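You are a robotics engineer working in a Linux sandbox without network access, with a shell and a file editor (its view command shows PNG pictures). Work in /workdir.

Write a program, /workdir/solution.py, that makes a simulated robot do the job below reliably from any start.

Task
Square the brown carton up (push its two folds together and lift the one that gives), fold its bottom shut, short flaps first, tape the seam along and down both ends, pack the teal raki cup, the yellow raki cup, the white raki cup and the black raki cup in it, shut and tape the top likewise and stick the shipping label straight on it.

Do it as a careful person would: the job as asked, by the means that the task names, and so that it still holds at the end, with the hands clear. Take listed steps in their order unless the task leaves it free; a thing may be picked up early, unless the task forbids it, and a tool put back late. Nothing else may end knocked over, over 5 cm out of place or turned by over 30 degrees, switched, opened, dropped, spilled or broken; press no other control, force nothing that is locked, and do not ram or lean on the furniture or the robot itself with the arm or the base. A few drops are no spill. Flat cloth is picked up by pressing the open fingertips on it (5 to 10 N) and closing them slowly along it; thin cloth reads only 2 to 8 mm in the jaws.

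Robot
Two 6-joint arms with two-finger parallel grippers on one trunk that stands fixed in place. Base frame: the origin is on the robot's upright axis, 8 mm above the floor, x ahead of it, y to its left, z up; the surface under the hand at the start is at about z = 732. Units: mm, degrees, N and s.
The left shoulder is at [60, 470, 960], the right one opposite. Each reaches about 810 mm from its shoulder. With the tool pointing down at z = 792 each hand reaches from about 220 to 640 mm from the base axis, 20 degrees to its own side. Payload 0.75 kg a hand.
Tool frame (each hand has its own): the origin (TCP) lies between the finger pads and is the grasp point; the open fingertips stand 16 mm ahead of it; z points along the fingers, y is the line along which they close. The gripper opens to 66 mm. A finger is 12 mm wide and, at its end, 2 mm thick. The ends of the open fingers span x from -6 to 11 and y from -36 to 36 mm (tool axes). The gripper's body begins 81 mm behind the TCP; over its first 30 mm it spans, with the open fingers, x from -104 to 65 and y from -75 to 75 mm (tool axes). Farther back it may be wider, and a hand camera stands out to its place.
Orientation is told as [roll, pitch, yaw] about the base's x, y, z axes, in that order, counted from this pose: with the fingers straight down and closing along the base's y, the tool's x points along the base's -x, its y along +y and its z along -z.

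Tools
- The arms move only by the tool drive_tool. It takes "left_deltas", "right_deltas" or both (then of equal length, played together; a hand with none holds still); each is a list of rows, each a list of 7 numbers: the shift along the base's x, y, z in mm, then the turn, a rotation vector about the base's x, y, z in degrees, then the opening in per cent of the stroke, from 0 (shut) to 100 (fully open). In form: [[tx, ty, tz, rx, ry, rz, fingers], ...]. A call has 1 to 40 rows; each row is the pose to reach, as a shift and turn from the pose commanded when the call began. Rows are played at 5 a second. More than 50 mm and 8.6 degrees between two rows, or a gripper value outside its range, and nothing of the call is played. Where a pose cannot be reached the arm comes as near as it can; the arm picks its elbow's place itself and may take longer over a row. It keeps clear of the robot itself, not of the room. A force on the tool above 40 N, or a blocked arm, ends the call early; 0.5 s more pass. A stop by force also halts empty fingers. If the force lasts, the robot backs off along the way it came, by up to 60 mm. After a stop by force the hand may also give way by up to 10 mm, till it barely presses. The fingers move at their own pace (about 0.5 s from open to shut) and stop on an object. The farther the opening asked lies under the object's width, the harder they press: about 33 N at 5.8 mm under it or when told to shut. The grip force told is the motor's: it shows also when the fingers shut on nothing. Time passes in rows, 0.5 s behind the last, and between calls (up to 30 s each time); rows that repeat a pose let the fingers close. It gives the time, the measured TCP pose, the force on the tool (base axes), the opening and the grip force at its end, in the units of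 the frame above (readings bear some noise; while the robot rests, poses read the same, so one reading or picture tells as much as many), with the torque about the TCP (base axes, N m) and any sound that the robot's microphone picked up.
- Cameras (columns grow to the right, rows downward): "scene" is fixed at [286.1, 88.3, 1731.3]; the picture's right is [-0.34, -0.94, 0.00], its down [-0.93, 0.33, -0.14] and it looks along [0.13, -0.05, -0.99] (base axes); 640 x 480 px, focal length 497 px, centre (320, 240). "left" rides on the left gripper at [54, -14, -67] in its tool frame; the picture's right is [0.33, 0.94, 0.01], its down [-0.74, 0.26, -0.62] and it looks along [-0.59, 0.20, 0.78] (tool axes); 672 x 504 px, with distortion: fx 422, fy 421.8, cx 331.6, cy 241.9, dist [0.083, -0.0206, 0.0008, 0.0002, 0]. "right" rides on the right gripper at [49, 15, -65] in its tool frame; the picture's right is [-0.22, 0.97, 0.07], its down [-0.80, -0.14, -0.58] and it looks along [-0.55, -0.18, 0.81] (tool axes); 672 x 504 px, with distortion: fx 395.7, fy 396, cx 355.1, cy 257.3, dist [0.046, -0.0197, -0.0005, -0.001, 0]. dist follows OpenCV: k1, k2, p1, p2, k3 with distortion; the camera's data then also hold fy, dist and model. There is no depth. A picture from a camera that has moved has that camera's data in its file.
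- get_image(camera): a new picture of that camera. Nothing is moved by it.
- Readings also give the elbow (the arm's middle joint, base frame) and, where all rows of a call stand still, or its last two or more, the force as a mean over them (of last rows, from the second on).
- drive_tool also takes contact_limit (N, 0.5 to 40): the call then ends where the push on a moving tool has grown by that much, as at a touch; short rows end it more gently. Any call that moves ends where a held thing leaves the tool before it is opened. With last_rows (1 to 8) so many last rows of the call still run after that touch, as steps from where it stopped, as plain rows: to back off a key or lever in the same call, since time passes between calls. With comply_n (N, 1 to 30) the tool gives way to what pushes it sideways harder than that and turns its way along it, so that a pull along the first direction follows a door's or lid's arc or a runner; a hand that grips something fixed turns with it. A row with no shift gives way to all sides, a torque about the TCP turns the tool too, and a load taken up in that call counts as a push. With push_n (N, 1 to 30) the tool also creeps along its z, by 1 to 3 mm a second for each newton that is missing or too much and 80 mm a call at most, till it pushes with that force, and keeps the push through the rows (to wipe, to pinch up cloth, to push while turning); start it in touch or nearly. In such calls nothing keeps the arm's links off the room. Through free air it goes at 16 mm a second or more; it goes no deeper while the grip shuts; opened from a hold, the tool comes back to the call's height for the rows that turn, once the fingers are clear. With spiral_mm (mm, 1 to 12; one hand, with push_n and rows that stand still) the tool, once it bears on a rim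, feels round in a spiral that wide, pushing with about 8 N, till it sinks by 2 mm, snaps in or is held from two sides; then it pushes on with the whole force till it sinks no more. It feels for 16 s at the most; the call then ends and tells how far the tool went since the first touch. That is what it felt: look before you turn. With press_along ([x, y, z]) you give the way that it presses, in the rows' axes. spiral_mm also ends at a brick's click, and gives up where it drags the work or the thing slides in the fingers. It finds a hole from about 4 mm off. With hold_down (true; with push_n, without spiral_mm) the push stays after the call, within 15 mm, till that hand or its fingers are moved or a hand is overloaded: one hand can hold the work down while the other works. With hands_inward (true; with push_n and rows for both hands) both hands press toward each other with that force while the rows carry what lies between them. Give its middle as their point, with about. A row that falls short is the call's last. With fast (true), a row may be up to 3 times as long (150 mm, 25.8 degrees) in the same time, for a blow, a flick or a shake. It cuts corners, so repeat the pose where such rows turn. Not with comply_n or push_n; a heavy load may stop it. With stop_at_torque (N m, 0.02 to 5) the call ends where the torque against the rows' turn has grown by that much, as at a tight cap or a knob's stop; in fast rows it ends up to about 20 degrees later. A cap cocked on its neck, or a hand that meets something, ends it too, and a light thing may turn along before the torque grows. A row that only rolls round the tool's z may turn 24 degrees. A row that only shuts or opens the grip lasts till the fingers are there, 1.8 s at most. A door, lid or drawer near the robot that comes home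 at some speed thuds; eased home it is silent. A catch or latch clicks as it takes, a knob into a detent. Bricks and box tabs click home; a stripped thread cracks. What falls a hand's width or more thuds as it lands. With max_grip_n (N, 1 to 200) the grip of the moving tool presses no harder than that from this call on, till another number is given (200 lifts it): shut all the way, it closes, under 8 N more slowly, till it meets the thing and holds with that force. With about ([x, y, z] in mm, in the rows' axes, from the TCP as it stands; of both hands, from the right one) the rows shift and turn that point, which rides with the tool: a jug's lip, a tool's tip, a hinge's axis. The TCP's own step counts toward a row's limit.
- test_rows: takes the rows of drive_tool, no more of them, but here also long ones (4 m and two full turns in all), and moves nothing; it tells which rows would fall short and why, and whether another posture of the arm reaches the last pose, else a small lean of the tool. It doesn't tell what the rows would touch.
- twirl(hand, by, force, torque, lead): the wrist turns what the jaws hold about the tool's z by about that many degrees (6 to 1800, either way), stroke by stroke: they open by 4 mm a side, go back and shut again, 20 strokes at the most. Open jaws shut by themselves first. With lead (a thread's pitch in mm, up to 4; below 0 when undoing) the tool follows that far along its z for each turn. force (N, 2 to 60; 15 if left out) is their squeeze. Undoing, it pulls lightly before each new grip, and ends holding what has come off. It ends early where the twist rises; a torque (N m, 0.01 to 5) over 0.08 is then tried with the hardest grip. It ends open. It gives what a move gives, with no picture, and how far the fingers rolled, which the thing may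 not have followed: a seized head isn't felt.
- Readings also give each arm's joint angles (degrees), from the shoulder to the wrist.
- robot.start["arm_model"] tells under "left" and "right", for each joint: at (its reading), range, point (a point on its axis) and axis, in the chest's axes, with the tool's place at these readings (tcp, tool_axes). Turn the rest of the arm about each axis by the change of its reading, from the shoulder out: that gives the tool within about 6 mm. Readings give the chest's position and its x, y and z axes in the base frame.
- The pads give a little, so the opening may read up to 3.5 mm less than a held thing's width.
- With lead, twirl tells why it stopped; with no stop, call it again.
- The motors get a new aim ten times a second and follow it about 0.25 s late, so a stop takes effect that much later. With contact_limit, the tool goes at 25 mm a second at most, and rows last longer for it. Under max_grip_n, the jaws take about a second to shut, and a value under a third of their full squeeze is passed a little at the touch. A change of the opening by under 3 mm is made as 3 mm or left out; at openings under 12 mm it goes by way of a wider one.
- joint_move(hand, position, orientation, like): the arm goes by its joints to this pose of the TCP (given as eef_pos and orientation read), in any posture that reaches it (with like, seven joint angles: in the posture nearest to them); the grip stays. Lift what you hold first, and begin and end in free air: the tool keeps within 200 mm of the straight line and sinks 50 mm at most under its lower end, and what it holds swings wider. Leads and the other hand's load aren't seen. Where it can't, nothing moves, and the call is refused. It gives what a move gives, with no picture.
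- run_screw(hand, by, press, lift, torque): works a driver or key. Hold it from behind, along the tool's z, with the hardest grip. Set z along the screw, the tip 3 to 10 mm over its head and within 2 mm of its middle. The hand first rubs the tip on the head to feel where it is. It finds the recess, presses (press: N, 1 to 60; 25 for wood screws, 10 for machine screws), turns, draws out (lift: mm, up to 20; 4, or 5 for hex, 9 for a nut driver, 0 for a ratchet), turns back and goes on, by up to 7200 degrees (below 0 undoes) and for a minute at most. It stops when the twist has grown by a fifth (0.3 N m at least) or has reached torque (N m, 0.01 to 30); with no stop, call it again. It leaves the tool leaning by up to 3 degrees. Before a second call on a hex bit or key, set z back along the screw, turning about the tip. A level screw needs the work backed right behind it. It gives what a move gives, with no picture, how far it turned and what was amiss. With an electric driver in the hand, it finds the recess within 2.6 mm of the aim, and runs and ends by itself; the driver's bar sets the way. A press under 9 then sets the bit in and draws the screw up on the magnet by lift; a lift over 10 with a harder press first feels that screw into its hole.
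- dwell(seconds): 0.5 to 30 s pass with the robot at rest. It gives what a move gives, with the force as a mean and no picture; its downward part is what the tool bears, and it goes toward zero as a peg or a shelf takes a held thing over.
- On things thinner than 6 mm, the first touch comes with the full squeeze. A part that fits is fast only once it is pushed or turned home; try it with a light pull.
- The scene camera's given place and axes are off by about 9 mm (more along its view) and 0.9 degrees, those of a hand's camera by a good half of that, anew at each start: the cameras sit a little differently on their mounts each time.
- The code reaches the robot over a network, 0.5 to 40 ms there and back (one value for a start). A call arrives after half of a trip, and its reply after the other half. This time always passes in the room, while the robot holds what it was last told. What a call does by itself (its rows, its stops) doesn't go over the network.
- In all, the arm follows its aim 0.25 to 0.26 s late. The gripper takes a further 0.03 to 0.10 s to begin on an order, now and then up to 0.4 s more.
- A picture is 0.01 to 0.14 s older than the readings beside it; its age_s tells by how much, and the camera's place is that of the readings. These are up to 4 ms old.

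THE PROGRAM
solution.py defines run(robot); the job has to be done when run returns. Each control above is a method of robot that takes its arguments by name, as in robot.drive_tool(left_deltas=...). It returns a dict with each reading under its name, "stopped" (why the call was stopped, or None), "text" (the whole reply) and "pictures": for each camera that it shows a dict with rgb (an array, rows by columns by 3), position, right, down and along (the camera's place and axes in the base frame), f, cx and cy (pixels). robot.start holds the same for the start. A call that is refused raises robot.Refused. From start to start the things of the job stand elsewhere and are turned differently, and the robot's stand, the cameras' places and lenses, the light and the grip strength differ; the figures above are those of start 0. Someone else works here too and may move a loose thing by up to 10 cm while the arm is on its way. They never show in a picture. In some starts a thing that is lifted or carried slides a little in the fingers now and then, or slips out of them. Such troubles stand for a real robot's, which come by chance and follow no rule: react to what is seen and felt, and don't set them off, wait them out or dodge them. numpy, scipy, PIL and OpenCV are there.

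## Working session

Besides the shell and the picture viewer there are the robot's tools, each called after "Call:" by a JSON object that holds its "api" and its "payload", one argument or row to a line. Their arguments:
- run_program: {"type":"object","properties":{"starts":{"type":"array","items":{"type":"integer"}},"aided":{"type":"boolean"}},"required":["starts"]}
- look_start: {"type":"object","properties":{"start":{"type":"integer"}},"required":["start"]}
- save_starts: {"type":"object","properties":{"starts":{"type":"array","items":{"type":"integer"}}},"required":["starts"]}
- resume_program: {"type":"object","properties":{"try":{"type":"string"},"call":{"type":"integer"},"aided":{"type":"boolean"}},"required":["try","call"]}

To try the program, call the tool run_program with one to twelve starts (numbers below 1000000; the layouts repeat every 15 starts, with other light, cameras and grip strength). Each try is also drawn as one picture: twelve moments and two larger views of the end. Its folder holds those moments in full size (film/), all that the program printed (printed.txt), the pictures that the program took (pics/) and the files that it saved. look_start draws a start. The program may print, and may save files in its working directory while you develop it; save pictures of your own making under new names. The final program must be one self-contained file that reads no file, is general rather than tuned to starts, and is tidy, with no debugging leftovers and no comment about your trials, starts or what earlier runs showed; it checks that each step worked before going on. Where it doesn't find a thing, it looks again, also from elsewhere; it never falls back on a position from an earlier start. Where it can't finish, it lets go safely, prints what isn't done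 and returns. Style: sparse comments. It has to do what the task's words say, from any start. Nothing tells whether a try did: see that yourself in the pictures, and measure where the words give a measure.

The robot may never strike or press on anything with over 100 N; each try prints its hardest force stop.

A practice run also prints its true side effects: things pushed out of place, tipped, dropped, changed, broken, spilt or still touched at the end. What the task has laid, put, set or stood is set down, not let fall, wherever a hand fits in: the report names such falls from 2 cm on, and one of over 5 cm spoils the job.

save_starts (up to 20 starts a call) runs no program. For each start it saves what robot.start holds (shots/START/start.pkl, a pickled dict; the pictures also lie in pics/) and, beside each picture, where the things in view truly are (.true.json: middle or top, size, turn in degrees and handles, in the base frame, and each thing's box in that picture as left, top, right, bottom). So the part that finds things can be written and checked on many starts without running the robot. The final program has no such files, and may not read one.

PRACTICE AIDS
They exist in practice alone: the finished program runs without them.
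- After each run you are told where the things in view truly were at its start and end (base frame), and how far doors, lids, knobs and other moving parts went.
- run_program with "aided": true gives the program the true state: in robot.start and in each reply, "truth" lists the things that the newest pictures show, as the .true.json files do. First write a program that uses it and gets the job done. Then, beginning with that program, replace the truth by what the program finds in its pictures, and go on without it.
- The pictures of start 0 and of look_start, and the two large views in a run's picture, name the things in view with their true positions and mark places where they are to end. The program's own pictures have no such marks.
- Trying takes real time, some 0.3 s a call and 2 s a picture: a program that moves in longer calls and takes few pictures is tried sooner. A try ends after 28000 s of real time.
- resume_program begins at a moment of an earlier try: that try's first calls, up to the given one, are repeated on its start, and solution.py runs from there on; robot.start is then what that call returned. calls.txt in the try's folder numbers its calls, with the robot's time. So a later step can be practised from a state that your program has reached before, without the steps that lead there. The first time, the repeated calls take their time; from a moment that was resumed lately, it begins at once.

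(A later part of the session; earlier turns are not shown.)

```bash
cd /workdir && cat src/10_geometry.py src/20_arm.py src/25_motion.py
```

```text
import itertools
from collections import namedtuple
from contextlib import suppress

import cv2
import numpy as np
from scipy import ndimage
from scipy.optimize import least_squares
from scipy.signal import fftconvolve
from scipy.sparse.csgraph import dijkstra
from scipy.spatial.transform import Rotation

X, Y, Z = np.eye(3)


class Failed(Exception):
    """A step of the job could not be done."""


class FellShort(Failed):
    """An arm could not follow its rows."""


# ---------------------------------------------------------------- geometry

def sin(degrees):
    return np.sin(np.radians(degrees))


def cos(degrees):
    return np.cos(np.radians(degrees))


def atan2(y, x):
    return np.degrees(np.arctan2(y, x))


def wrap(degrees, period=360):
    return (degrees + period / 2) % period - period / 2


def norm(v):
    return np.linalg.norm(v, axis=-1)


def unit(v):
    v = np.asarray(v, float)
    return v / np.maximum(norm(v), 1e-9)[..., None]


def vec(*values):
    return np.stack(np.broadcast_arrays(*values), -1).astype(float)


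def grid(*axes):
    return vec(*np.meshgrid(*axes, indexing="ij"))


def shift(*v):
    v = np.asarray(v[0], float) if len(v) == 1 else vec(*v)
    T = np.tile(np.eye(4), v.shape[:-1] + (1, 1))
    T[..., :3, 3] = v
    return T


def turn(axis, degrees):
    """A turn about coordinate axis 0, 1 or 2."""
    i, j = (axis + 1) % 3, (axis + 2) % 3
    T = np.tile(np.eye(4), np.shape(degrees) + (1, 1))
    T[..., i, i] = T[..., j, j] = cos(degrees)
    T[..., j, i] = sin(degrees)
    T[..., i, j] = -T[..., j, i]
    return T


def place(x, y, z, yaw):
    return shift(x, y, z) @ turn(2, yaw)


def inv(T):
    return np.linalg.inv(T)


def origin(T):
    return T[..., :3, 3].copy()


def along(T, directions):
    return np.asarray(directions, float) @ np.swapaxes(T[..., :3, :3], -1, -2)


def at(T, points):
    return along(T, points) + (origin(T) if np.ndim(points) == 1 else origin(T)[..., None, :])


def heading(T):
    return atan2(T[..., 1, 0], T[..., 0, 0])


def frame(point, z, x):
    """The pose at point with that z axis and its x axis as near to x as can be."""
    z = unit(z)
    x = unit(x - z * np.dot(x, z))
    T = shift(point)
    T[:3, :3] = np.c_[x, np.cross(z, x), z]
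    return T


def difference(A, B):
    """The shift and the turn, in base axes, that take pose A to pose B."""
    turned = Rotation.from_matrix(B[:3, :3] @ A[:3, :3].T).as_rotvec(degrees=True)
    return np.r_[origin(B) - origin(A), turned]


def nudged(T, delta):
    out = shift(origin(T) + delta[..., :3])
    out[..., :3, :3] = Rotation.from_rotvec(delta[..., 3:], degrees=True).as_matrix() @ T[..., :3, :3]
    return out


def distance(A, B):
    d = difference(A, B)
    return max(norm(d[:3]), 4 * norm(d[3:]))


def between(A, B, count):
    return nudged(A, np.linspace(0, 1, count + 1)[1:, None] * difference(A, B))


def box(pose, low, high):
    """A box as the pose of its middle and its half sizes."""
    return pose @ shift(np.add(low, high) / 2), np.subtract(high, low) / 2


def gap_to(boxes, points):
    gaps = np.full(points.shape[:-1], np.inf)
    for pose, half in boxes:
        beyond = np.abs(at(inv(pose), points)) - half
        gaps = np.minimum(gaps, norm(np.maximum(beyond, 0)) + np.minimum(beyond.max(-1), 0))
    return gaps


def hidden(boxes, points, eye):
    """Which of the points the boxes hide from the eye."""
    out = np.zeros(points.shape[:-1], bool)
    for pose, half in boxes:
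        local = at(inv(pose), points)
        ray = at(inv(pose), eye) - local + 1e-9
        a, b = (-half - local) / ray, (half - local) / ray
        out |= np.minimum(a, b).max(-1).clip(0) < np.maximum(a, b).min(-1).clip(None, 1)
    return out
# -------------------------------------------------------------------- arms

UPPER_ARM = vec(59.55, 0, 300)
FOREARM = 300.0
HAND = 199.8
STROKE = 66.0
TIP = vec(1.5, 0, 16)
LIMITS = np.array([[-175, 175], [-104, 70], [14, 178], [-175, 175], [-105, 126], [-175, 175]])
# The soft joints: degrees lost to friction, then per N m: more friction, own weight, load.
LAG = vec(0.26, 0.2, 0.25, 0.16, 0.15, 0.33)
RUB = vec(0.1, 0.078, 0.058, 0.1, 0.1, 0.1)
SAG = vec(0, 0.158, 0.155, 0.62, 0.3, 1.0)
GIVE = vec(1.1, 0.2, 0.22, 0.8, 0.45, 1.5)
# Shapes as balls (x, y, z, radius).
FINGER_SHAPE = np.array([[1.5, 2, 10, 6], [1.5, 4, -2, 9], [1.5, 7, -16, 13], [-10, 12, -38, 16], [13, 12, -38, 16]])
HAND_SHAPE = np.array([[x, y, -78, 18] for x in (-13, 15) for y in (-60, -30, 0, 30, 60)] + [
    [-50, 0, -125, 25], [-94, 0, -115, 32], [0, -15, -115, 35], [0, 15, -115, 35], [0, 0, -160, 40], [0, 0, -200, 45]])
FOREARM_SHAPE = np.array([[0, 0, z, 42] for z in range(0, 300, 50)])

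Leg = namedtuple("Leg", "arm poses opening pushes")


def pointing(point, head, pitch, roll=0):
    """The hand with its fingertips at point; without roll, they stand side by side."""
    return shift(point) @ turn(2, head) @ turn(1, 90 + pitch) @ turn(2, roll) @ shift(-TIP)


def camera_place(picture):
    return frame(picture["position"], picture["along"], np.array(picture["right"]))


class Arm:
    """One arm's kinematics. Joint angles are the motors', poses are the true ones."""

    def __init__(self, name, start):
        self.name = name
        self.sign = -1 if name == "left" else 1
        self.shoulder = np.add(start["chest position"], start["arm_model"][name]["point"][1])
        self.offsets = np.zeros(6)
        self.base_error = np.zeros(3)
        self.camera_error = np.zeros(6)
        self.white = vec(200, 200, 200)
        self.hold(None)
        self.read(start)
        self.mount = inv(self.told) @ camera_place(start["pictures"][name])
        self.opening = self.width
        self.halt()

    def read(self, reply):
        name = self.name
        self.told = shift(reply[name + "_eef_pos"])
        turned = Rotation.from_euler("xyz", reply[name + "_orientation"], degrees=True)
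        self.told[:3, :3] = turned.as_matrix() @ np.diag([-1, 1, -1])
        angles = np.delete(reply[name + "_joint angles"], 2)
        self.q = self.solve(self.told, np.sign(angles[4])) if abs(angles[4]) > 3 else angles
        self.width = reply[name + "_width"]
        self.force = np.array(reply[name + "_ft_force"])

    def hold(self, name, grip=np.eye(4), balls=(), weight=0, middle=(0, 0, 0)):
        """Notes what the hand holds; the grip, the balls of its shape and its middle are in the thing's frame."""
        balls = np.reshape(balls, (-1, 4))
        self.held, self.grip = name, grip
        self.held_shape = np.c_[at(inv(grip), balls[:, :3]), balls[:, 3]]
        self.load = (weight, at(inv(grip), middle))

    def halt(self):
        """The arm is now told to stay about where it is."""
        self.goal, self.sense, self.push = self.q, np.zeros(6), np.zeros(6)
        self.aim = self.command(self.q, self.sense, self.push)
        self.anchored = False

    def links(self, q):
        upper = shift(self.shoulder) @ turn(2, self.sign * q[..., 0]) @ turn(1, q[..., 1])
        fore = upper @ shift(UPPER_ARM) @ turn(1, q[..., 2])
        wrist = fore @ shift(0, 0, FOREARM) @ turn(2, self.sign * q[..., 3])
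        tool = wrist @ turn(1, q[..., 4]) @ turn(2, self.sign * q[..., 5]) @ shift(0, 0, HAND)
        return upper, fore, wrist, tool

    def solve(self, T, bent):
        """The ideal arm's joint angles for a pose, with the wrist bent one way (1) or the other (-1)."""
        w = at(T, [0, 0, -HAND]) - self.shoulder
        a, b = norm(UPPER_ARM), FOREARM
        d = np.clip(norm(w), 50, a + b - 1e-3)
        waist, lean = atan2(w[..., 1], w[..., 0]), atan2(norm(w[..., :2]), w[..., 2])
        upper = lean - np.degrees(np.arccos((a * a + d * d - b * b) / (2 * a * d))) - atan2(*UPPER_ARM[::2])
        fore = lean + np.degrees(np.arccos((b * b + d * d - a * a) / (2 * b * d)))
        M = turn(1, -fore) @ turn(2, -waist) @ T
        roll, twist = atan2(bent * M[..., 1, 2], bent * M[..., 0, 2]), atan2(bent * M[..., 2, 1], -bent * M[..., 2, 0])
        bend = bent * atan2(norm(M[..., :2, 2]), M[..., 2, 2])
        return vec(self.sign * waist, upper, fore - upper, self.sign * roll, bend, self.sign * twist)

    def fk(self, q):
        return shift(self.base_error) @ self.links(q + self.offsets)[3]

    def camera(self, q, mount):
        return self.fk(q) @ nudged(mount, self.camera_error)

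    def ik(self, T, bent=None):
        bent = bent or np.sign(self.goal[4] + self.offsets[4])
        return self.solve(shift(-self.base_error) @ T, bent) - self.offsets

    @staticmethod
    def margin(q):
        """Degrees left to the nearest joint stop, to the stretched elbow or to the straight wrist."""
        return np.minimum(np.minimum(q - LIMITS[:, 0], LIMITS[:, 1] - q).min(-1), np.abs(q[..., 4]) - 5)

    def shape(self, q, opening):
        """The middles and radii of balls that make up the forearm, the hand and what it holds."""
        _, fore, _, tool = self.links(q + self.offsets)
        finger = FINGER_SHAPE + [0, opening / 2, 0, 0]
        hand = np.vstack([finger, finger * [1, -1, 1, 1], [54, 14 * self.sign, -75, 20], HAND_SHAPE, self.held_shape])
        middles = np.concatenate([at(tool, hand[:, :3]), at(fore, FOREARM_SHAPE[:, :3])], -2)
        return middles + self.base_error, np.r_[hand[:, 3], FOREARM_SHAPE[:, 3]]

    def command(self, q, sense, push):
        """The pose to ask for so that the joints come to q and the tool exerts push (N, N mm)."""
        upper, fore, wrist, tool = self.links(q)
        s = self.sign
        axes = np.array([s * Z, upper[:3, 1], upper[:3, 1], s * fore[:3, 2], wrist[:3, 1], s * tool[:3, 2]])
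        pivots = np.array([origin(T) for T in (upper, upper, fore, wrist, wrist, wrist)])

        def torque(point, force, last=5):
            return (np.cross(point - pivots, force) * axes).sum(1) * (np.arange(6) <= last) / 1000

        weight = (torque(at(upper, [21, 0, 228]), -7.8 * Z, 1) + torque(at(fore, [0, 0, 187]), -7.2 * Z, 2)
                  + torque(at(tool, [-10, 0, -95]), -7.8 * Z))
        load = torque(origin(tool), push[:3]) + axes @ push[3:] / 1000
        load += torque(at(tool, self.load[1]), self.load[0] * Z)
        return self.links(q - SAG * weight + GIVE * load + (LAG + RUB * np.abs(load - weight)) * sense)[3]

    def strength(self, direction):
        """The hardest push that way which the arm does not take for being blocked."""
        slack, taut = [origin(self.command(self.goal, self.sense, np.r_[f * direction, 0, 0, 0])) for f in (0, 10)]
        return 10 * 57 / norm(taut - slack)

    def to(self, poses, opening=None, push=(0, 0, 0)):
        """A leg for Motion.move through the poses, with the fingers the way round that they are now."""
        poses = np.reshape(poses, (-1, 4, 4))
        if poses[0, :3, 0] @ self.target[:3, 0] < 0:
            poses = poses @ turn(2, 180)
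        pushes = np.zeros((len(poses), 6))
        pushes[:, :np.shape(push)[-1]] = push
        return Leg(self, poses, self.opening if opening is None else opening, pushes)

    @property
    def pose(self):
        return self.fk(self.q)

    @property
    def target(self):
        return self.fk(self.goal)
# ------------------------------------------------------------------ motion

def shape_gap(a, b):
    return (norm(a[0][..., :, None, :] - b[0][..., None, :, :]) - a[1][:, None] - b[1]).min((-1, -2))


def route(start, end, detours, weights, clearance, wanted):
    """The shortest way by some of the detours that keeps the wanted clearance, but near its ends."""
    nodes = np.vstack([start, end, detours])
    first, last = clearance(nodes[:2]) - 2

    def free(q):
        near_ends = np.minimum(first + 0.1 * norm((q - start) * weights), last + 0.1 * norm((q - end) * weights))
        return clearance(q) >= np.minimum(wanted, near_ends)

    nodes = nodes[free(nodes) | (np.arange(len(nodes)) < 2)]
    lengths = norm((nodes[:, None] - nodes) * weights) + 10
    checked = set()
    for _ in range(1500):
        before = dijkstra(lengths, indices=1, return_predecessors=True)[1]
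        if before[0] < 0:
            break
        way = [0]
        while way[-1] != 1:
            way.append(before[way[-1]])
        for a, b in set(zip(way, way[1:])) - checked:
            if not free(np.linspace(nodes[a], nodes[b], int(lengths[a, b] / 12) + 3)[1:-1]).all():
                lengths[a, b] = lengths[b, a] = 0
                break
            checked.add((a, b))
        else:
            return nodes[way]
    return None


class Motion:
    """Moves the arms through a room that is known as named lists of boxes."""

    def __init__(self, robot):
        self.robot = robot
        self.left, self.right = self.arms = [Arm(name, robot.start) for name in ("left", "right")]
        self.room = {"trunk": [box(np.eye(4), [-400, -650, 780], [200, 650, 840]),
                               box(np.eye(4), [-400, -650, 600], [110, 650, 780])]}
        self.heard = ""
        self.random = np.random.default_rng(0)

    def take(self, reply):
        self.heard += " ".join(line for line in reply["text"].split("\n") if line.startswith("heard"))
        for arm in self.arms:
            arm.read(reply)
        return reply

    def other(self, arm):
        return self.right if arm is self.left else self.left

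    def obstacles(self, ignore=()):
        return [b for name, boxes in self.room.items() if name not in ignore for b in boxes]

    def clearance(self, arm, q, opening, ignore=()):
        shape, other = arm.shape(q, opening), self.other(arm)
        gap = (gap_to(self.obstacles(ignore), shape[0]) - shape[1]).min(-1)
        return gap if "arm" in ignore else np.minimum(gap, shape_gap(shape, other.shape(other.goal, other.opening)))

    def rate(self, arm, poses, opening, ignore=(), rolls=(0, 180)):
        """How easily the hand passes through the poses (below 0: not), and its joint angles at the first."""
        poses = np.reshape(poses, (-1, 4, 4))
        dense = np.concatenate([poses[:1]] + [between(A, B, int(distance(A, B) / 15) + 1)
                                              for A, B in zip(poses, poses[1:])])
        rated = []
        for roll, bent in itertools.product(rolls, (1, -1)):
            q = arm.ik(dense @ turn(2, roll), bent)
            ease = min(arm.margin(q).min(), 45 - np.abs(np.diff(q, axis=0)).max(initial=0), 15)
            if ease > -2:
                # The shapes are generous, so a slight overlap will do where nothing else does.
                gap = self.clearance(arm, q, arm.width if arm.held else opening, ignore).min()
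                ease = min(ease, max(gap, gap / 3.5))
            rated.append((ease - roll / 60 - 0.01 * np.abs(q[0] - arm.goal).max(), ease, q[0]))
        return max(rated, key=lambda r: r[0])[1:]

    def choose(self, arm, options, opening, ignore=(), rolls=(0, 180)):
        """Of {key: poses}, the easiest one's key and first joint angles; earlier ones and near ones go first."""
        rated = []
        for rank, (key, poses) in enumerate(options.items()):
            ease, q = self.rate(arm, poses, opening, ignore, rolls)
            if ease > -2:
                rated.append((ease - 4 * rank / len(options) - 0.01 * np.abs(q - arm.goal).max(), key, q))
        if not rated:
            raise Failed(f"the {arm.name} hand has no room to work")
        return max(rated, key=lambda r: r[0])[1:]

    def play(self, paths, **options):
        """Plays rows of (joint angles, opening, push) on one arm or on both."""
        self.heard = ""
        state = {arm: (arm.aim, arm.goal, arm.sense, arm.opening, arm.push) for arm in paths}
        rows = []
        for k in range(max(len(path) for path in paths.values())):
            before, state = state, {}
            for arm, path in paths.items():
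                q, opening, push = path[min(k, len(path) - 1)]
                sense = np.clip(before[arm][2] + (q - before[arm][1]) / 0.08, -1, 1)
                state[arm] = (arm.command(q, sense, push), q, sense, opening, push)
            parts = int(max(distance(before[arm][0], state[arm][0]) for arm in paths) / 33) + 1
            aims = {arm: between(before[arm][0], state[arm][0], parts) for arm in paths}
            rows += [{arm: (aims[arm][i],) + state[arm][1:] for arm in paths} for i in range(parts)]
        for first in range(0, len(rows), 40):
            batch = rows[first:first + 40]
            deltas = {arm.name + "_deltas": [
                np.r_[difference(arm.aim, row[arm][0]), np.clip(row[arm][3] / STROKE * 100, 0, 100)].tolist()
                for row in batch] for arm in paths}
            reply = self.take(self.robot.drive_tool(**deltas, **options))
            for arm in paths:
                arm.aim, arm.goal, arm.sense, arm.opening, arm.push = batch[-1][arm]
            short = [arm for arm in paths if arm.name + " hand out of reach" in reply["text"]]
            for arm in short:
                arm.anchored = False
            if reply["stopped"] or any(distance(arm.pose, arm.target) > 20 for arm in short):
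                for arm in paths:
                    arm.halt()
                raise Failed(reply["stopped"]) if reply["stopped"] else FellShort("a hand fell short")

    def move(self, *legs, step=25, **options):
        """Moves the hands along their legs together, by up to step mm a row."""
        paths = {leg.arm: [] for leg in legs}
        here = {leg.arm: leg.arm.target for leg in legs}
        for k in range(len(legs[0].poses)):
            count = int(max(distance(here[leg.arm], leg.poses[k]) for leg in legs) / step) + 1
            for arm, poses, opening, pushes in legs:
                angles = arm.ik(between(here[arm], poses[k], count))
                if arm.margin(angles).min() < min(-2, arm.margin(arm.goal) - 1):
                    raise Failed(f"the {arm.name} hand cannot reach {origin(poses[k]).round()}")
                paths[arm] += [(q, opening, pushes[k]) for q in angles]
                here[arm] = poses[k]
        self.play(paths, **options)

    def open(self, arm, opening, **options):
        self.play({arm: [(arm.goal, opening, arm.push)] * 3}, **options)

    def grasp(self, arm, what, least, most, force=200):
        self.open(arm, 0, max_grip_n=force)
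        self.robot.log('grasp', what, arm.name, arm.width)  # DEV
        if not least <= arm.width <= most:
            raise Failed(f"the {arm.name} hand missed the {what}")

    def back_off(self, arm):
        """Lets go of a flap and draws the hand back from whatever it touches."""
        if self.clearance(arm, arm.goal, arm.width) < 20:
            self.move(arm.to(arm.pose), step=10)
            if not arm.held and arm.width > arm.opening + 1:
                self.open(arm, min(arm.width + 35, STROKE))
            ways = [arm.target @ shift(0, 0, -70), shift(0, 0, 30) @ arm.target @ shift(0, 0, -40), shift(0, 0, 60) @ arm.target]
            self.move(arm.to(max(ways, key=lambda pose: min(arm.margin(arm.ik(pose)), 1))), step=8)

    def way(self, arm, end, opening):
        """Joint angles that lead clear of everything from where the arm is to end."""
        detours = [arm.ik(shift(0, 0, up) @ arm.fk(q) @ shift(0, 0, -back), np.sign(q[4]))
                   for q in (arm.goal, end) for up in (0, 40, 100, 180) for back in (0, 40, 100)]
        mixed = arm.goal + (end - arm.goal) * self.random.uniform(0, 1, (150, 6))
        mixed += self.random.normal([-5, -15, -5, 0, 0, 0], [15, 15, 15, 15, 20, 15], mixed.shape)
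        detours = np.vstack([detours, mixed])
        for wanted in (30, 15, 5):
            found = route(arm.goal, end, detours[arm.margin(detours) > 2], vec(9, 9, 7, 3, 4, 2),
                          lambda q: self.clearance(arm, q, max(opening, arm.width)), wanted)
            if found is not None:
                return found
        raise Failed(f"the {arm.name} hand finds no free way")

    def go(self, arm, end, opening=None, step=7, tries=3):
        """Takes the arm to these joint angles by a free way."""
        opening = arm.opening if opening is None else opening
        nodes = self.way(arm, end, opening)
        angles = []
        for a, b in zip(nodes, nodes[1:]):
            q = np.linspace(a, b, int(np.abs(b - a).max() / step) + 2)[1:]
            if a[4] * b[4] < 0:
                # A straight wrist cannot tell roll from twist, so both rest while it passes through.
                q = np.linspace(a, b, 2 * len(q) + 1)[1:]
                moving = np.cumsum(np.r_[np.abs(q[:-1, 4]) > 10, True])
                q[:, 3::2] = a[3::2] + np.outer(moving / moving[-1], (b - a)[3::2])
                q = q[np.abs(q[:, 4]) > 2]
            angles += list(q)
        try:
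            self.play({arm: [(q, opening, np.zeros(6)) for q in angles]})
        except FellShort:
            if tries == 1:
                raise
            arm.goal = np.r_[arm.q[:4], np.copysign(14, end[4]) if abs(arm.q[4]) < 10 else arm.q[4], arm.q[5]]
            self.anchor(arm)
            return self.go(arm, end, opening, step, tries - 1)
        if not arm.anchored or np.abs(arm.q - end).max() > 8:
            self.anchor(arm)

    def reach(self, arm, options, opening, touching=(), rolls=(0, 180), step=7):
        """Goes to where a list of poses begins, or the easiest of {key: poses}, ready to follow it."""
        key, q = self.choose(arm, options if isinstance(options, dict) else {0: options}, opening, touching, rolls)
        self.go(arm, q, opening, step=step)
        return key

    def anchor(self, arm):
        """Rows count from the commanded pose, so make that a known one."""
        aim = arm.command(arm.goal, arm.sense, arm.push)
        angles = Rotation.from_matrix(aim[:3, :3] @ np.diag([-1, 1, -1])).as_euler("xyz", degrees=True)
        try:
            self.take(self.robot.joint_move(hand=arm.name, position=origin(aim).tolist(),
                                            orientation=angles.tolist(), like=np.insert(arm.goal, 2, 0).tolist()))
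            arm.aim, arm.anchored = aim, True
        except self.robot.Refused:
            arm.aim = arm.command(arm.q, arm.sense, arm.push)
        if np.abs(arm.q - arm.goal).max() > 20:
            arm.halt()
            raise Failed(f"the {arm.name} arm did not get to its place")

    def face(self, arm, target, offset, opening=STROKE):
        """Turns the hand's camera on the target from about that offset."""
        for spread in (70, 80, 100, 130):
            stray = np.vstack([np.zeros(3), self.random.normal(0, 25, (20, 3)), self.random.normal(0, spread, (60, 3))])
            cameras = np.array([frame(target + eye, -eye, vec(0.3, 0.2, 1)) for eye in offset + stray])
            poses = cameras[:, None] @ turn(2, np.arange(0, 360, 20)) @ turn(0, -10) @ inv(arm.mount)
            q = np.array([arm.ik(poses, bent) for bent in (1, -1)])
            cost = (norm((q - arm.goal) * [1, 1, 1, 0.5, 0.5, 0.4]) * 0.3 + norm(stray)[:, None])[arm.margin(q) > 6]
            q = q[arm.margin(q) > 6]
            free = self.clearance(arm, q, opening) > 20
            if free.any():
                return self.go(arm, q[free][cost[free].argmin()], opening)
        raise Failed(f"the {arm.name} hand cannot look at {np.round(target)}")

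    def settle(self, arm):
        for _ in range(4):
            before = arm.told
            self.take(self.robot.dwell(seconds=0.5))
            if distance(before, arm.told) < 0.6:
                return

    def picture(self, arm):
        self.settle(arm)
        return View(self.robot.get_image(camera=arm.name)["pictures"][arm.name], arm, self.other(arm))

    def look(self, arm, target, offset, opening=STROKE):
        self.face(arm, target, offset, opening)
        return self.picture(arm)
```

```bash
cd /workdir && sed -n 1,400p src/80_job.py
```

```text
# ----------------------------------------------------------------- the job

# Where on the table both arms can do each kind of work (x, y, heading); taping: the bottom, the top.
FOLDING, PACKING, TAPING = (385, 70, -100), (350, -5, -105), ((392, 78, -135), (419, 77, -133))
LYING = (420, 70, -112)
QUARTERS = ((-1, 1), (1, 1), (-1, -1), (1, -1))
FLAT_EDGE = rectangle(-95, -117, 235, 117, 6)[::4]
ON_CARTON = ("carton", "table", "arm")


def raising(lying, spot, slant):
    """The poses of a hand that comes to the lying carton's flap (three), bends it up and stands the carton on the spot."""
    start, angles = place(*origin(lying.pose)[:2], spot[2, 3], heading(lying.pose)), np.linspace(90, 0, 7)
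    way = tipping(start, spot, angles, lying.foot, np.interp(angles, [0, 20, 45, 80], [20, 25, 15, 0]))
    way = lip_pinch(lying.but(pose=way), slant, np.minimum(55 - angles, 0))
    return np.r_[shift(0, 0, vec(25, -7, 3)) @ lip_pinch(lying, slant, 0, 35, vec(60, 45, 0)),
                 way, shift(0, 0, -16) @ way[-1:]]


def down_to(spots, tilt=0):
    """The ways of a cup down to spots on the table."""
    return [shift(0, 0, vec(56, 13, 2)) @ tumbled(*spot, yaw, tilt) for spot in spots for yaw in range(0, 360, 30)]


def cup_holds(cup, grip):
    """The ways of a hand down to that grip, in the cup's frame; a standing cup can be taken from any side."""
    up = cup[2, :3]
    return {yaw: shift(np.outer([60, 0], up)) @ turn(2, yaw) @ grip for yaw in range(0, 360, 20 if abs(up[2]) > 0.5 else 360)}


def sliding(carton, goal, side, slant):
    """The poses of a hand that comes to the standing carton's flap (three) and slides the carton to the goal."""
    way = lip_pinch(carton.but(pose=between(carton.pose, goal, 6)), slant, carton.folds[side], side=side)
    return np.r_[lip_pinch(carton, slant, carton.folds[side], 0, vec(70, 45, 0), side), way]


class Job(Bench):
    def attempt(self, step, *details):
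        """Does a step; after a mishap it lets go, looks how things are now and takes the step up from there."""
        for tries in range(6):
            try:
                if tries and self.carton:
                    self.take_stock()
                return step(*details)
            except (Failed, self.robot.Refused) as failure:
                retried(self, failure)  # DEV
                self.let_go()
                if tries == 5:
                    raise

    def let_go(self):
        """Puts down what the hands still hold and takes them clear."""
        for arm in self.arms:
            if arm.held and arm.held != "label" and arm.width < 1.5:
                self.lost.append(arm.held)
                self.things[arm.held] = shift(*origin(arm.pose)[:2], self.table)
                arm.hold(None)
            with suppress(Failed, self.robot.Refused):
                self.back_off(arm)
        for arm in self.arms[::-1]:
            with suppress(Failed, self.robot.Refused):
                if arm.held == "gun":
                    self.lay_gun(self.things["gun"])
                elif arm.held in CUPS:
                    self.set_cup(arm, self.cup_way(arm, down_to(self.free_spots(arm.held, arm), tilt_of(self.things[arm.held]))))
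                if not arm.held:
                    self.rest(arm)

    def take_stock(self):
        self.see_carton()
        while self.lost:
            name = self.lost[-1]
            over_carton = self.carton.sealed and norm((self.things[name] - self.carton.pose)[:2, 3]) < 180
            if not (name in CUPS and over_carton and self.spot_packed(name)):
                self.seek(name)
            self.lost.pop()

    def station(self, spot):
        return place(spot[0], spot[1], self.table, spot[2])

    def stations(self):
        return [box(self.station(PACKING), [-115, -95, 0], [115, 95, 100]),
                *[box(self.station(spot), [-210, -110, 0], [130, 130, 100]) for spot in (FOLDING, *TAPING)]]

    def flat_at(self, spots):
        return place(spots[..., 0], spots[..., 1], self.table, spots[..., 2])

    def flat_spot(self):
        return np.r_[origin(self.carton.base)[:2], wrap(heading(self.carton.base) + 110) - 110]

    def slid(self, base, shear):
        """While it opens, the carton is pushed on to where the right hand can reach over it."""
        excess = np.clip(norm((origin(base) - self.right.shoulder)[:2]) - 680, 0, 150)
        return base @ shift(np.interp(shear, [26, 72], [0, excess]), 0, 0)

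    def squaring(self, base, shear=FLAT):
        """The outermost poses of the left and of the right hand while they open the carton."""
        half, end = self.slid(base, 42), self.slid(base, 90)
        return ([left_fold(base, 12, 70), left_fold(base, 12), left_fold(end), left_fold(end, 40, 20)],
                [right_fold(base, shear, gap=15, up=70), right_fold(base, shear, gap=15), right_fold(half, 42, 30),
                 right_fold(end, 90, 35, 10), right_fold(end, 145, 42, 10)])

    def squaring_ease(self, spot):
        """How easily the flat carton can be opened and stood up from there."""
        base, loose = self.flat_at(spot), ON_CARTON + CUPS + ("gun",)
        swept = [corners(Carton.lying(self.slid(base, shear), shear).panels()) for shear in (18, 50, 72)]
        ease = gap_to(self.obstacles(loose), np.r_[at(base, FLAT_EDGE), np.reshape(swept, (-1, 3))]).min() - 5
        works = list(zip(self.arms, self.squaring(base), (0, STROKE)))
        works += [(self.left, raising(Carton.lying(self.slid(base, 90), 90), self.station(FOLDING), 35), 30)]
        for arm, poses, opening in works:
            if ease > 0:
                ease = min(ease, self.rate(arm, poses, opening, loose)[0])
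        return min(ease, 10)

    def squaring_spot(self):
        here = self.flat_spot()
        spots = grid(np.arange(380, 481, 15), np.arange(80, 341, 20), np.arange(-130, -87, 6)).reshape(-1, 3)
        rated = []
        for spot in np.vstack([here, spots]):
            cramped = gap_to(self.room["gun"], at(self.flat_at(spot), rectangle(-260, -65, -95, 65, 30))).min() < 0
            effort = norm((spot - here) * [1, 1, 2])
            rated.append((self.squaring_ease(spot) - 3 * cramped - 3 * (effort > 0) - effort / 100, spot))
        self.robot.log('squaring', here, rated[0][0], max(rated, key=lambda r: r[0]))  # DEV
        return max(rated, key=lambda r: r[0])[1]

    def flat_way(self, goal, ignore):
        """Spots by which the flat carton gets to the goal."""
        here = self.flat_spot()
        detours = here + (goal - here) * self.random.uniform(0, 1, (400, 3)) + self.random.normal(0, [45, 45, 0], (400, 3))
        boxes = self.obstacles(ON_CARTON + ignore)
        for wanted in (25, 15, 5):
            nodes = route(here, goal, detours, vec(1, 1, 2.5),
                          lambda spots: gap_to(boxes, at(self.flat_at(spots), FLAT_EDGE)).min(-1), wanted)
            if nodes is not None:
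                return np.vstack([here] + [np.linspace(a, b, int(norm((b - a) * [1, 1, 2.5]) / 15) + 2)[1:]
                                           for a, b in zip(nodes, nodes[1:])])
        raise Failed("the flat carton is hemmed in")

    def make_room(self):
        goal = self.squaring_spot()
        way = self.flat_at(self.flat_way(goal, CUPS + ("gun",)))
        busy = [box(base, [-105, -127, 0], [245, 127, 100]) for base in way]
        busy += [box(way[-1], [-250, -60, 0], [340, 60, 100]), *self.stations()]
        for name in sorted(CUPS, key=lambda name: self.things[name][1, 3]):
            cup = self.things[name]
            if tilt_of(cup) or gap_to(busy, origin(cup)) < CUP_RADIUS or not self.packable(cup, CUPS):
                self.park_cup(name, busy)
        self.park_gun(busy)
        self.drag(goal)

    # The cups

    def packable(self, foot, ignore):
        holds = foot @ turn(2, np.arange(0, 360, 60))[:, None] @ shift(0, 0, vec(0, 90)) @ cup_pinch(1, 15)
        return any(self.rate(arm, poses, 30, ON_CARTON + ignore, (0,))[0] > 12 for poses in holds for arm in self.arms)

    def free_spots(self, name, arm, busy=(), count=2):
        """Spots near a cup where it is out of the way and can be taken again."""
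        spots = level(self.table, (430, 80), (170, 540), 20).reshape(-1, 3)
        spots = spots[norm((spots - arm.shoulder)[:, :2]) < 600]
        worth = self.spare(spots + 25 * Z, busy, (name,)).clip(None, 60) - 0.08 * norm(spots - origin(self.things[name]))
        chosen = []
        for spot in spots[np.argsort(-worth)]:
            if all(norm(spot - other) > 15 * count for other in chosen) and self.packable(shift(spot), (name,)):
                chosen.append(spot)
                if len(chosen) == count:
                    break
        return chosen

    def park_cup(self, name, busy):
        self.right_cup(name)
        arm = self.nearest_arm(origin(self.things[name]))
        ways = down_to(self.free_spots(name, arm, busy))
        self.take_cup(name, [(arm, cup_pinch(1, tilt), ways) for tilt in (15, 25, 35)])
        self.set_cup(arm, self.cup_way(arm, ways))

    def right_cup(self, name):
        """Stands a fallen cup up, by a quarter turn at a time; one that points the wrong way is laid anew first."""
        for _ in range(6):
            if not tilt_of(self.things[name]):
                return
            arms = sorted(self.arms, key=lambda arm: arm is not self.nearest_arm(origin(self.things[name])))
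            plans = []
            for plan in itertools.chain(*[self.turnings(name, arm) for arm in arms]):
                plans.append(plan)
                if self.cup_ease(name, *plan) > 3:
                    break
            arm, ways = self.take_cup(name, plans, STROKE)
            self.set_cup(arm, self.cup_way(arm, ways))
            self.seek(name)
        raise Failed(f"the {name} cup does not stand up")

    def turnings(self, name, arm):
        """Plans for take_cup that bring a fallen cup nearer to standing, the best first."""
        spots, lies = self.free_spots(name, arm, count=5), tilt_of(self.things[name]) == 90
        if lies:
            yield from [(arm, grip, down_to(spots)) for grip in CUP_RIGHTING]
        ways = [way for way in down_to(spots, 90)
                if any(self.rate(arm, way @ grip, STROKE, (name, "arm"), (0,))[0] > 6 for grip in CUP_RIGHTING)]
        for spin, slant, roll in itertools.product((0, 22, -22), (90, 110, 70, 125, 55, 135) if lies else (135,), (0, 180)):
            yield arm, cup_clasp(slant, roll, spin), ways

    def cup_ease(self, name, arm, grip, ways, opening=STROKE):
        picks = [self.things[name] @ poses for poses in cup_holds(self.things[name], grip).values()]
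        ease = 8
        for choices in (picks, [way @ grip for way in ways]):
            if ease > -2:
                ease = min(ease, max([self.rate(arm, poses, opening, (name, "arm"), (0,))[0] for poses in choices], default=-99))
        return ease

    def take_cup(self, name, plans, opening=30):
        """Lifts a cup by the easiest of the plans (arm, grip, ways down to its new place); returns its arm and ways."""
        arm, grip, ways = max(plans, key=lambda plan: self.cup_ease(name, *plan, opening))
        self.rest(self.other(arm))
        yaw = self.approach(name, arm, cup_holds(self.things[name], grip), opening)
        pose = self.things[name] @ turn(2, yaw) @ grip
        self.move(arm.to([shift(0, 0, 30) @ pose, pose]), step=6)
        self.grasp(arm, name + " cup", opening - 28, opening - 10, 22)
        arm.hold(name, grip, CUP_SHAPE)
        del self.room[name]
        self.move(arm.to(shift(0, 0, 40) @ pose), step=8)
        return arm, ways

    def cup_way(self, arm, ways):
        return ways[self.reach(arm, {k: way @ arm.grip for k, way in enumerate(ways)}, 0, ("table", "carton"), (0,), 4)]

    def set_cup(self, arm, way):
        name, poses = arm.held, way @ arm.grip
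        self.move(arm.to(poses[1:-1]), step=10)
        self.move(arm.to(poses[-1]), step=3)
        if arm.width < 1.5:
            raise Failed(f"the {name} cup has slipped")
        arm.hold(None)
        self.put(name, way[-1] if tilt_of(way[-1]) else shift(origin(way[-1])))
        self.open(arm, min(arm.width + 18, STROKE))
        self.move(arm.to(poses[-2::-1]), step=10)

    def berth(self, u, w):
        """The roomiest place for a cup in one quarter of the carton."""
        places = grid(u * np.arange(22, 41, 3), w * np.arange(21, 37, 3)).reshape(-1, 2)
        return max(places, key=lambda place: min(self.elbow_room(place), 58) - 0.1 * norm(place - [34 * u, 30 * w]))

    def pack(self, name):
        self.set_up(PACKING)
        if name in self.berths:
            return
        self.right_cup(name)
        berth = max((self.berth(*quarter) for quarter in QUARTERS), key=lambda berth: min(self.elbow_room(berth), 55))
        grip = cup_pinch(np.sign(berth.prod()), 15)
        arm, _ = self.take_cup(name, [(arm, grip, down_into(self.carton, berth)) for arm in self.arms[::-1]])
        self.set_cup(arm, self.close_in(lambda carton: self.cup_way(arm, down_into(carton, berth)), [arm]))
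        seen = self.spot(name, [self.picture(arm)], level(self.table + 2 * CARD, origin(self.things[name])[:2], (60, 60)), 15)
        del self.room[name]
        self.robot.log('packed', berth, cuplog(self, name, self.carton.pose))  # DEV
        if seen:
            self.berths[name] = at(inv(self.carton.pose), origin(self.things[name]))
        elif not self.spot_packed(name):
            self.lost.append(name)
            raise Failed(f"the {name} cup is not in the carton")

    # The tape gun

    def gun_ease(self, pose):
        return self.rate(self.left, pose @ GUN_HOLDS[TAPING_PITCH], 50, ("gun", "arm"), (0,))[0]

    def park_gun(self, busy):
        """Sees to it that the gun lies out of the way, and so that it can be taken for taping."""
        here = self.things["gun"]
        if (gap_to(busy, at(here, GUN_SHAPE[:, :3])) > GUN_SHAPE[:, 3]).all() and self.gun_ease(here) > 2:
            return
        spots = grid(np.arange(280, 461, 20), np.arange(300, 641, 20), [self.table + GUN_LIES], np.arange(-30, 61, 10))
        poses = place(*spots.reshape(-1, 4).T)
        spare = (self.spare(at(poses, GUN_SHAPE[3:, :3]), busy, ("gun",)) - GUN_SHAPE[3:, 3]).min(1)
        spare = np.minimum(spare, gap_to(busy, at(poses, [-50, 0, 0])) - 18)
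        worth = spare.clip(None, 20) - 0.05 * np.array([distance(pose, here) for pose in poses])
        for pose in poses[np.argsort(-worth)]:
            if self.gun_ease(pose) > 9:
                self.take_gun()
                return self.lay_gun(pose)
        raise Failed("there is no room for the tape gun")

    def take_gun(self, pitches=tuple(GUN_HOLDS)):
        arm = self.left
        pitch = self.approach("gun", arm, {pitch: GUN_HOLDS[pitch] for pitch in pitches}, 50)
        grip = self.things["gun"] @ GUN_HOLDS[pitch][1]
        self.move(arm.to([shift(0, 0, 45) @ grip, grip]), step=8)
        self.grasp(arm, "tape gun", 17, 26)
        del self.room["gun"]
        self.carry_gun(gun_grip(45, 0, 40))
        self.move(arm.to(shift(0, 0, 2 * pitch + 10) @ grip), step=6)

    def carry_gun(self, grip):
        self.left.hold("gun", grip, GUN_SHAPE, 4, GUN_MIDDLE)

    def lay_gun(self, pose):
        arm = self.left
        ways = [shift(0, 0, vec(2 * (pitch - TAPING_PITCH), 1)) @ pose @ hold for pitch, hold in GUN_HOLDS.items()]
        touching = ("table", "carton", "leaflet")
        way = max(ways, key=lambda way: min(self.rate(arm, way, 0, touching, (0,))[0], 5))
        self.reach(arm, way, 0, touching, (0,), 4)
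        for height in (20, 14, 8, 4, 0):
            self.move(arm.to(shift(0, 0, height) @ way[1]), step=4)
            if (arm.pose - arm.target)[2, 3] > 4:
                break
        self.robot.log('laid', height, arm.force)  # DEV
        arm.hold(None)
        self.put("gun", pose)
        self.open(arm, 50)
        self.move(arm.to(way[0]), step=10)

    def return_gun(self):
        free = (gap_to(self.room["carton"], at(self.gun_home, GUN_SHAPE[:, :3])) > GUN_SHAPE[:, 3]).all()
        self.seek("gun")
        if free and distance(self.things["gun"], self.gun_home) > 30:
            self.take_gun()
            self.lay_gun(self.gun_home)

    # The carton

    def drag(self, goal):
        """Slides the flat carton to the goal under two fingertips."""
        dots = grid([-60, 0, 70, 140, 200], [-80, 0, 80], [9]).reshape(-1, 3)
        apart, lopsided = norm(dots[:, None] - dots), norm((dots[:, None] + dots) / 2 - dots.mean(0))
        for _ in range(8):
            if norm((self.flat_spot() - goal) * [1, 1, 2.5]) < (20 if self.squaring_ease(self.flat_spot()) > 2 else 4):
                return
            way = self.flat_at(self.flat_way(goal, ()))
            poses = {arm: dab(arm, np.swapaxes(at(way, dots), 0, 1)) for arm in self.arms}
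            free, shapes = (apart > 150)[..., None], []
            for arm, axis in zip(self.arms, (1, 0)):
                q = np.expand_dims(arm.ik(poses[arm], 1), axis)
                free = free & (arm.margin(q) > 4) & (self.clearance(arm, q, 0, ON_CARTON) > 8)
                shapes.append(arm.shape(q, 0))
            count = np.cumprod(free & (shape_gap(*shapes) > 20), 2).sum(2)
            pair = np.unravel_index((count + apart / 200 - lopsided / 40).argmax(), count.shape)
            self.robot.log('drag', self.flat_spot(), goal, dots[list(pair)].ravel(), count[pair], len(way))  # DEV
            if count[pair] < 2:
                break
            slides = {arm: poses[arm][k, :count[pair]] for arm, k in zip(self.arms, pair)}
            for arm, slide in slides.items():
                self.reach(arm, np.r_[shift(0, 0, 45) @ slide[:1], slide], 0, ON_CARTON)
            self.move(*[arm.to(shift(0, 0, 12) @ slide[0]) for arm, slide in slides.items()], step=10)
            self.move(*[arm.to(slide[0], push=-5 * Z) for arm, slide in slides.items()], step=3)
            self.move(*[arm.to(slide[1:], push=2 * unit(np.diff(at(slide, TIP), axis=0)) - 5 * Z)
                        for arm, slide in slides.items()], step=8)
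            rep(self, 'dragged')  # DEV
            self.move(*[arm.to([arm.target, shift(0, 0, 45) @ arm.target]) for arm in self.arms], step=10)
            self.put_carton(Carton.lying(way[count[pair] - 1], FLAT))
            self.see_carton()
        raise Failed("the flat carton does not go where it can be opened")

    def fingertips(self):
        """Where each hand's lower fingertip is."""
        return [min(at(arm.pose, TIP + np.outer([-1, 1], Y) * arm.width / 2), key=lambda tip: tip[2])
                for arm in self.arms]

    def squeeze(self, base, shear, force, up):
        """Pushes the folds together, the right one as high as it is at that shear. Tells how far apart they are."""
        push = force * along(base, [cos(0.42 * shear), 0, sin(0.42 * shear)])
        base = self.slid(base, shear)
        self.move(self.left.to(left_fold(base), push=push * [1, 1, 0] - 2 * Z * (shear < 30)),
                  self.right.to(right_fold(base, shear, np.interp(shear, [26, 56], [20, 35]), up=up), push=-push), step=3)
        return norm(np.subtract(*self.fingertips()))

    def crack(self, base, height):
        """Opens the flat carton a little. Returns the right hand's offset in height, or None if it does not give.

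        It gives only to fingertips right on the lines of its folds, so their heights are taken from the table.
        """
        left, right = self.arms
        self.move(left.to(left_fold(base, 18, 15)), right.to(right_fold(base, 0, up=12)), step=8)
        self.move(left.to(left_fold(base, 18, -2), push=-2 * Z), right.to(right_fold(base, 0, up=-7), push=-2 * Z), step=2)
        wanted = self.fingertips()[1][2] + height
        up, miss = wanted - base[2, 3] - 12, 0
        for _ in range(6):
            up += 0.85 * miss
            self.move(right.to(right_fold(base, FLAT, up=up)), step=2)
            miss = wanted - self.fingertips()[1][2]
            if miss < 0.4:
                break
        self.move(left.to(left_fold(base, up=-1), push=3 * base[:3, 0] - 2 * Z), step=2)
        flat = self.squeeze(base, FLAT, 5, up)
        if abs(flat - LENGTH - WIDTH) > 7:
            raise Failed("the fingertips missed the carton's folds")
        hardest = min(13, left.strength(base[:3, 0]), right.strength(base[:3, 0]))
        for shear, force in ((7, 8), (11, hardest - 1), (15, hardest), (20, 9), (26, 8)):
            span = self.squeeze(base, shear, force, up)
        self.robot.log('crack', np.r_[wanted - base[2, 3], miss, hardest, flat, flat - span], self.robot.box()[1])  # DEV
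        if span < flat - 3.5:
            return up
        self.squeeze(base, 10, 6, up)
        for force in (4, 0):
            self.squeeze(base @ shift(-9, 0, 0), 4, force, up)
        self.move(left.to(left_fold(base, 18, 2)), right.to(right_fold(base, 4, up=up)), step=3)
        return None

    def square(self):
        def plan(carton):
            for arm, poses, opening in zip(self.arms, self.squaring(carton.base, carton.shear), (0, STROKE)):
                self.reach(arm, poses, opening, ON_CARTON)
```

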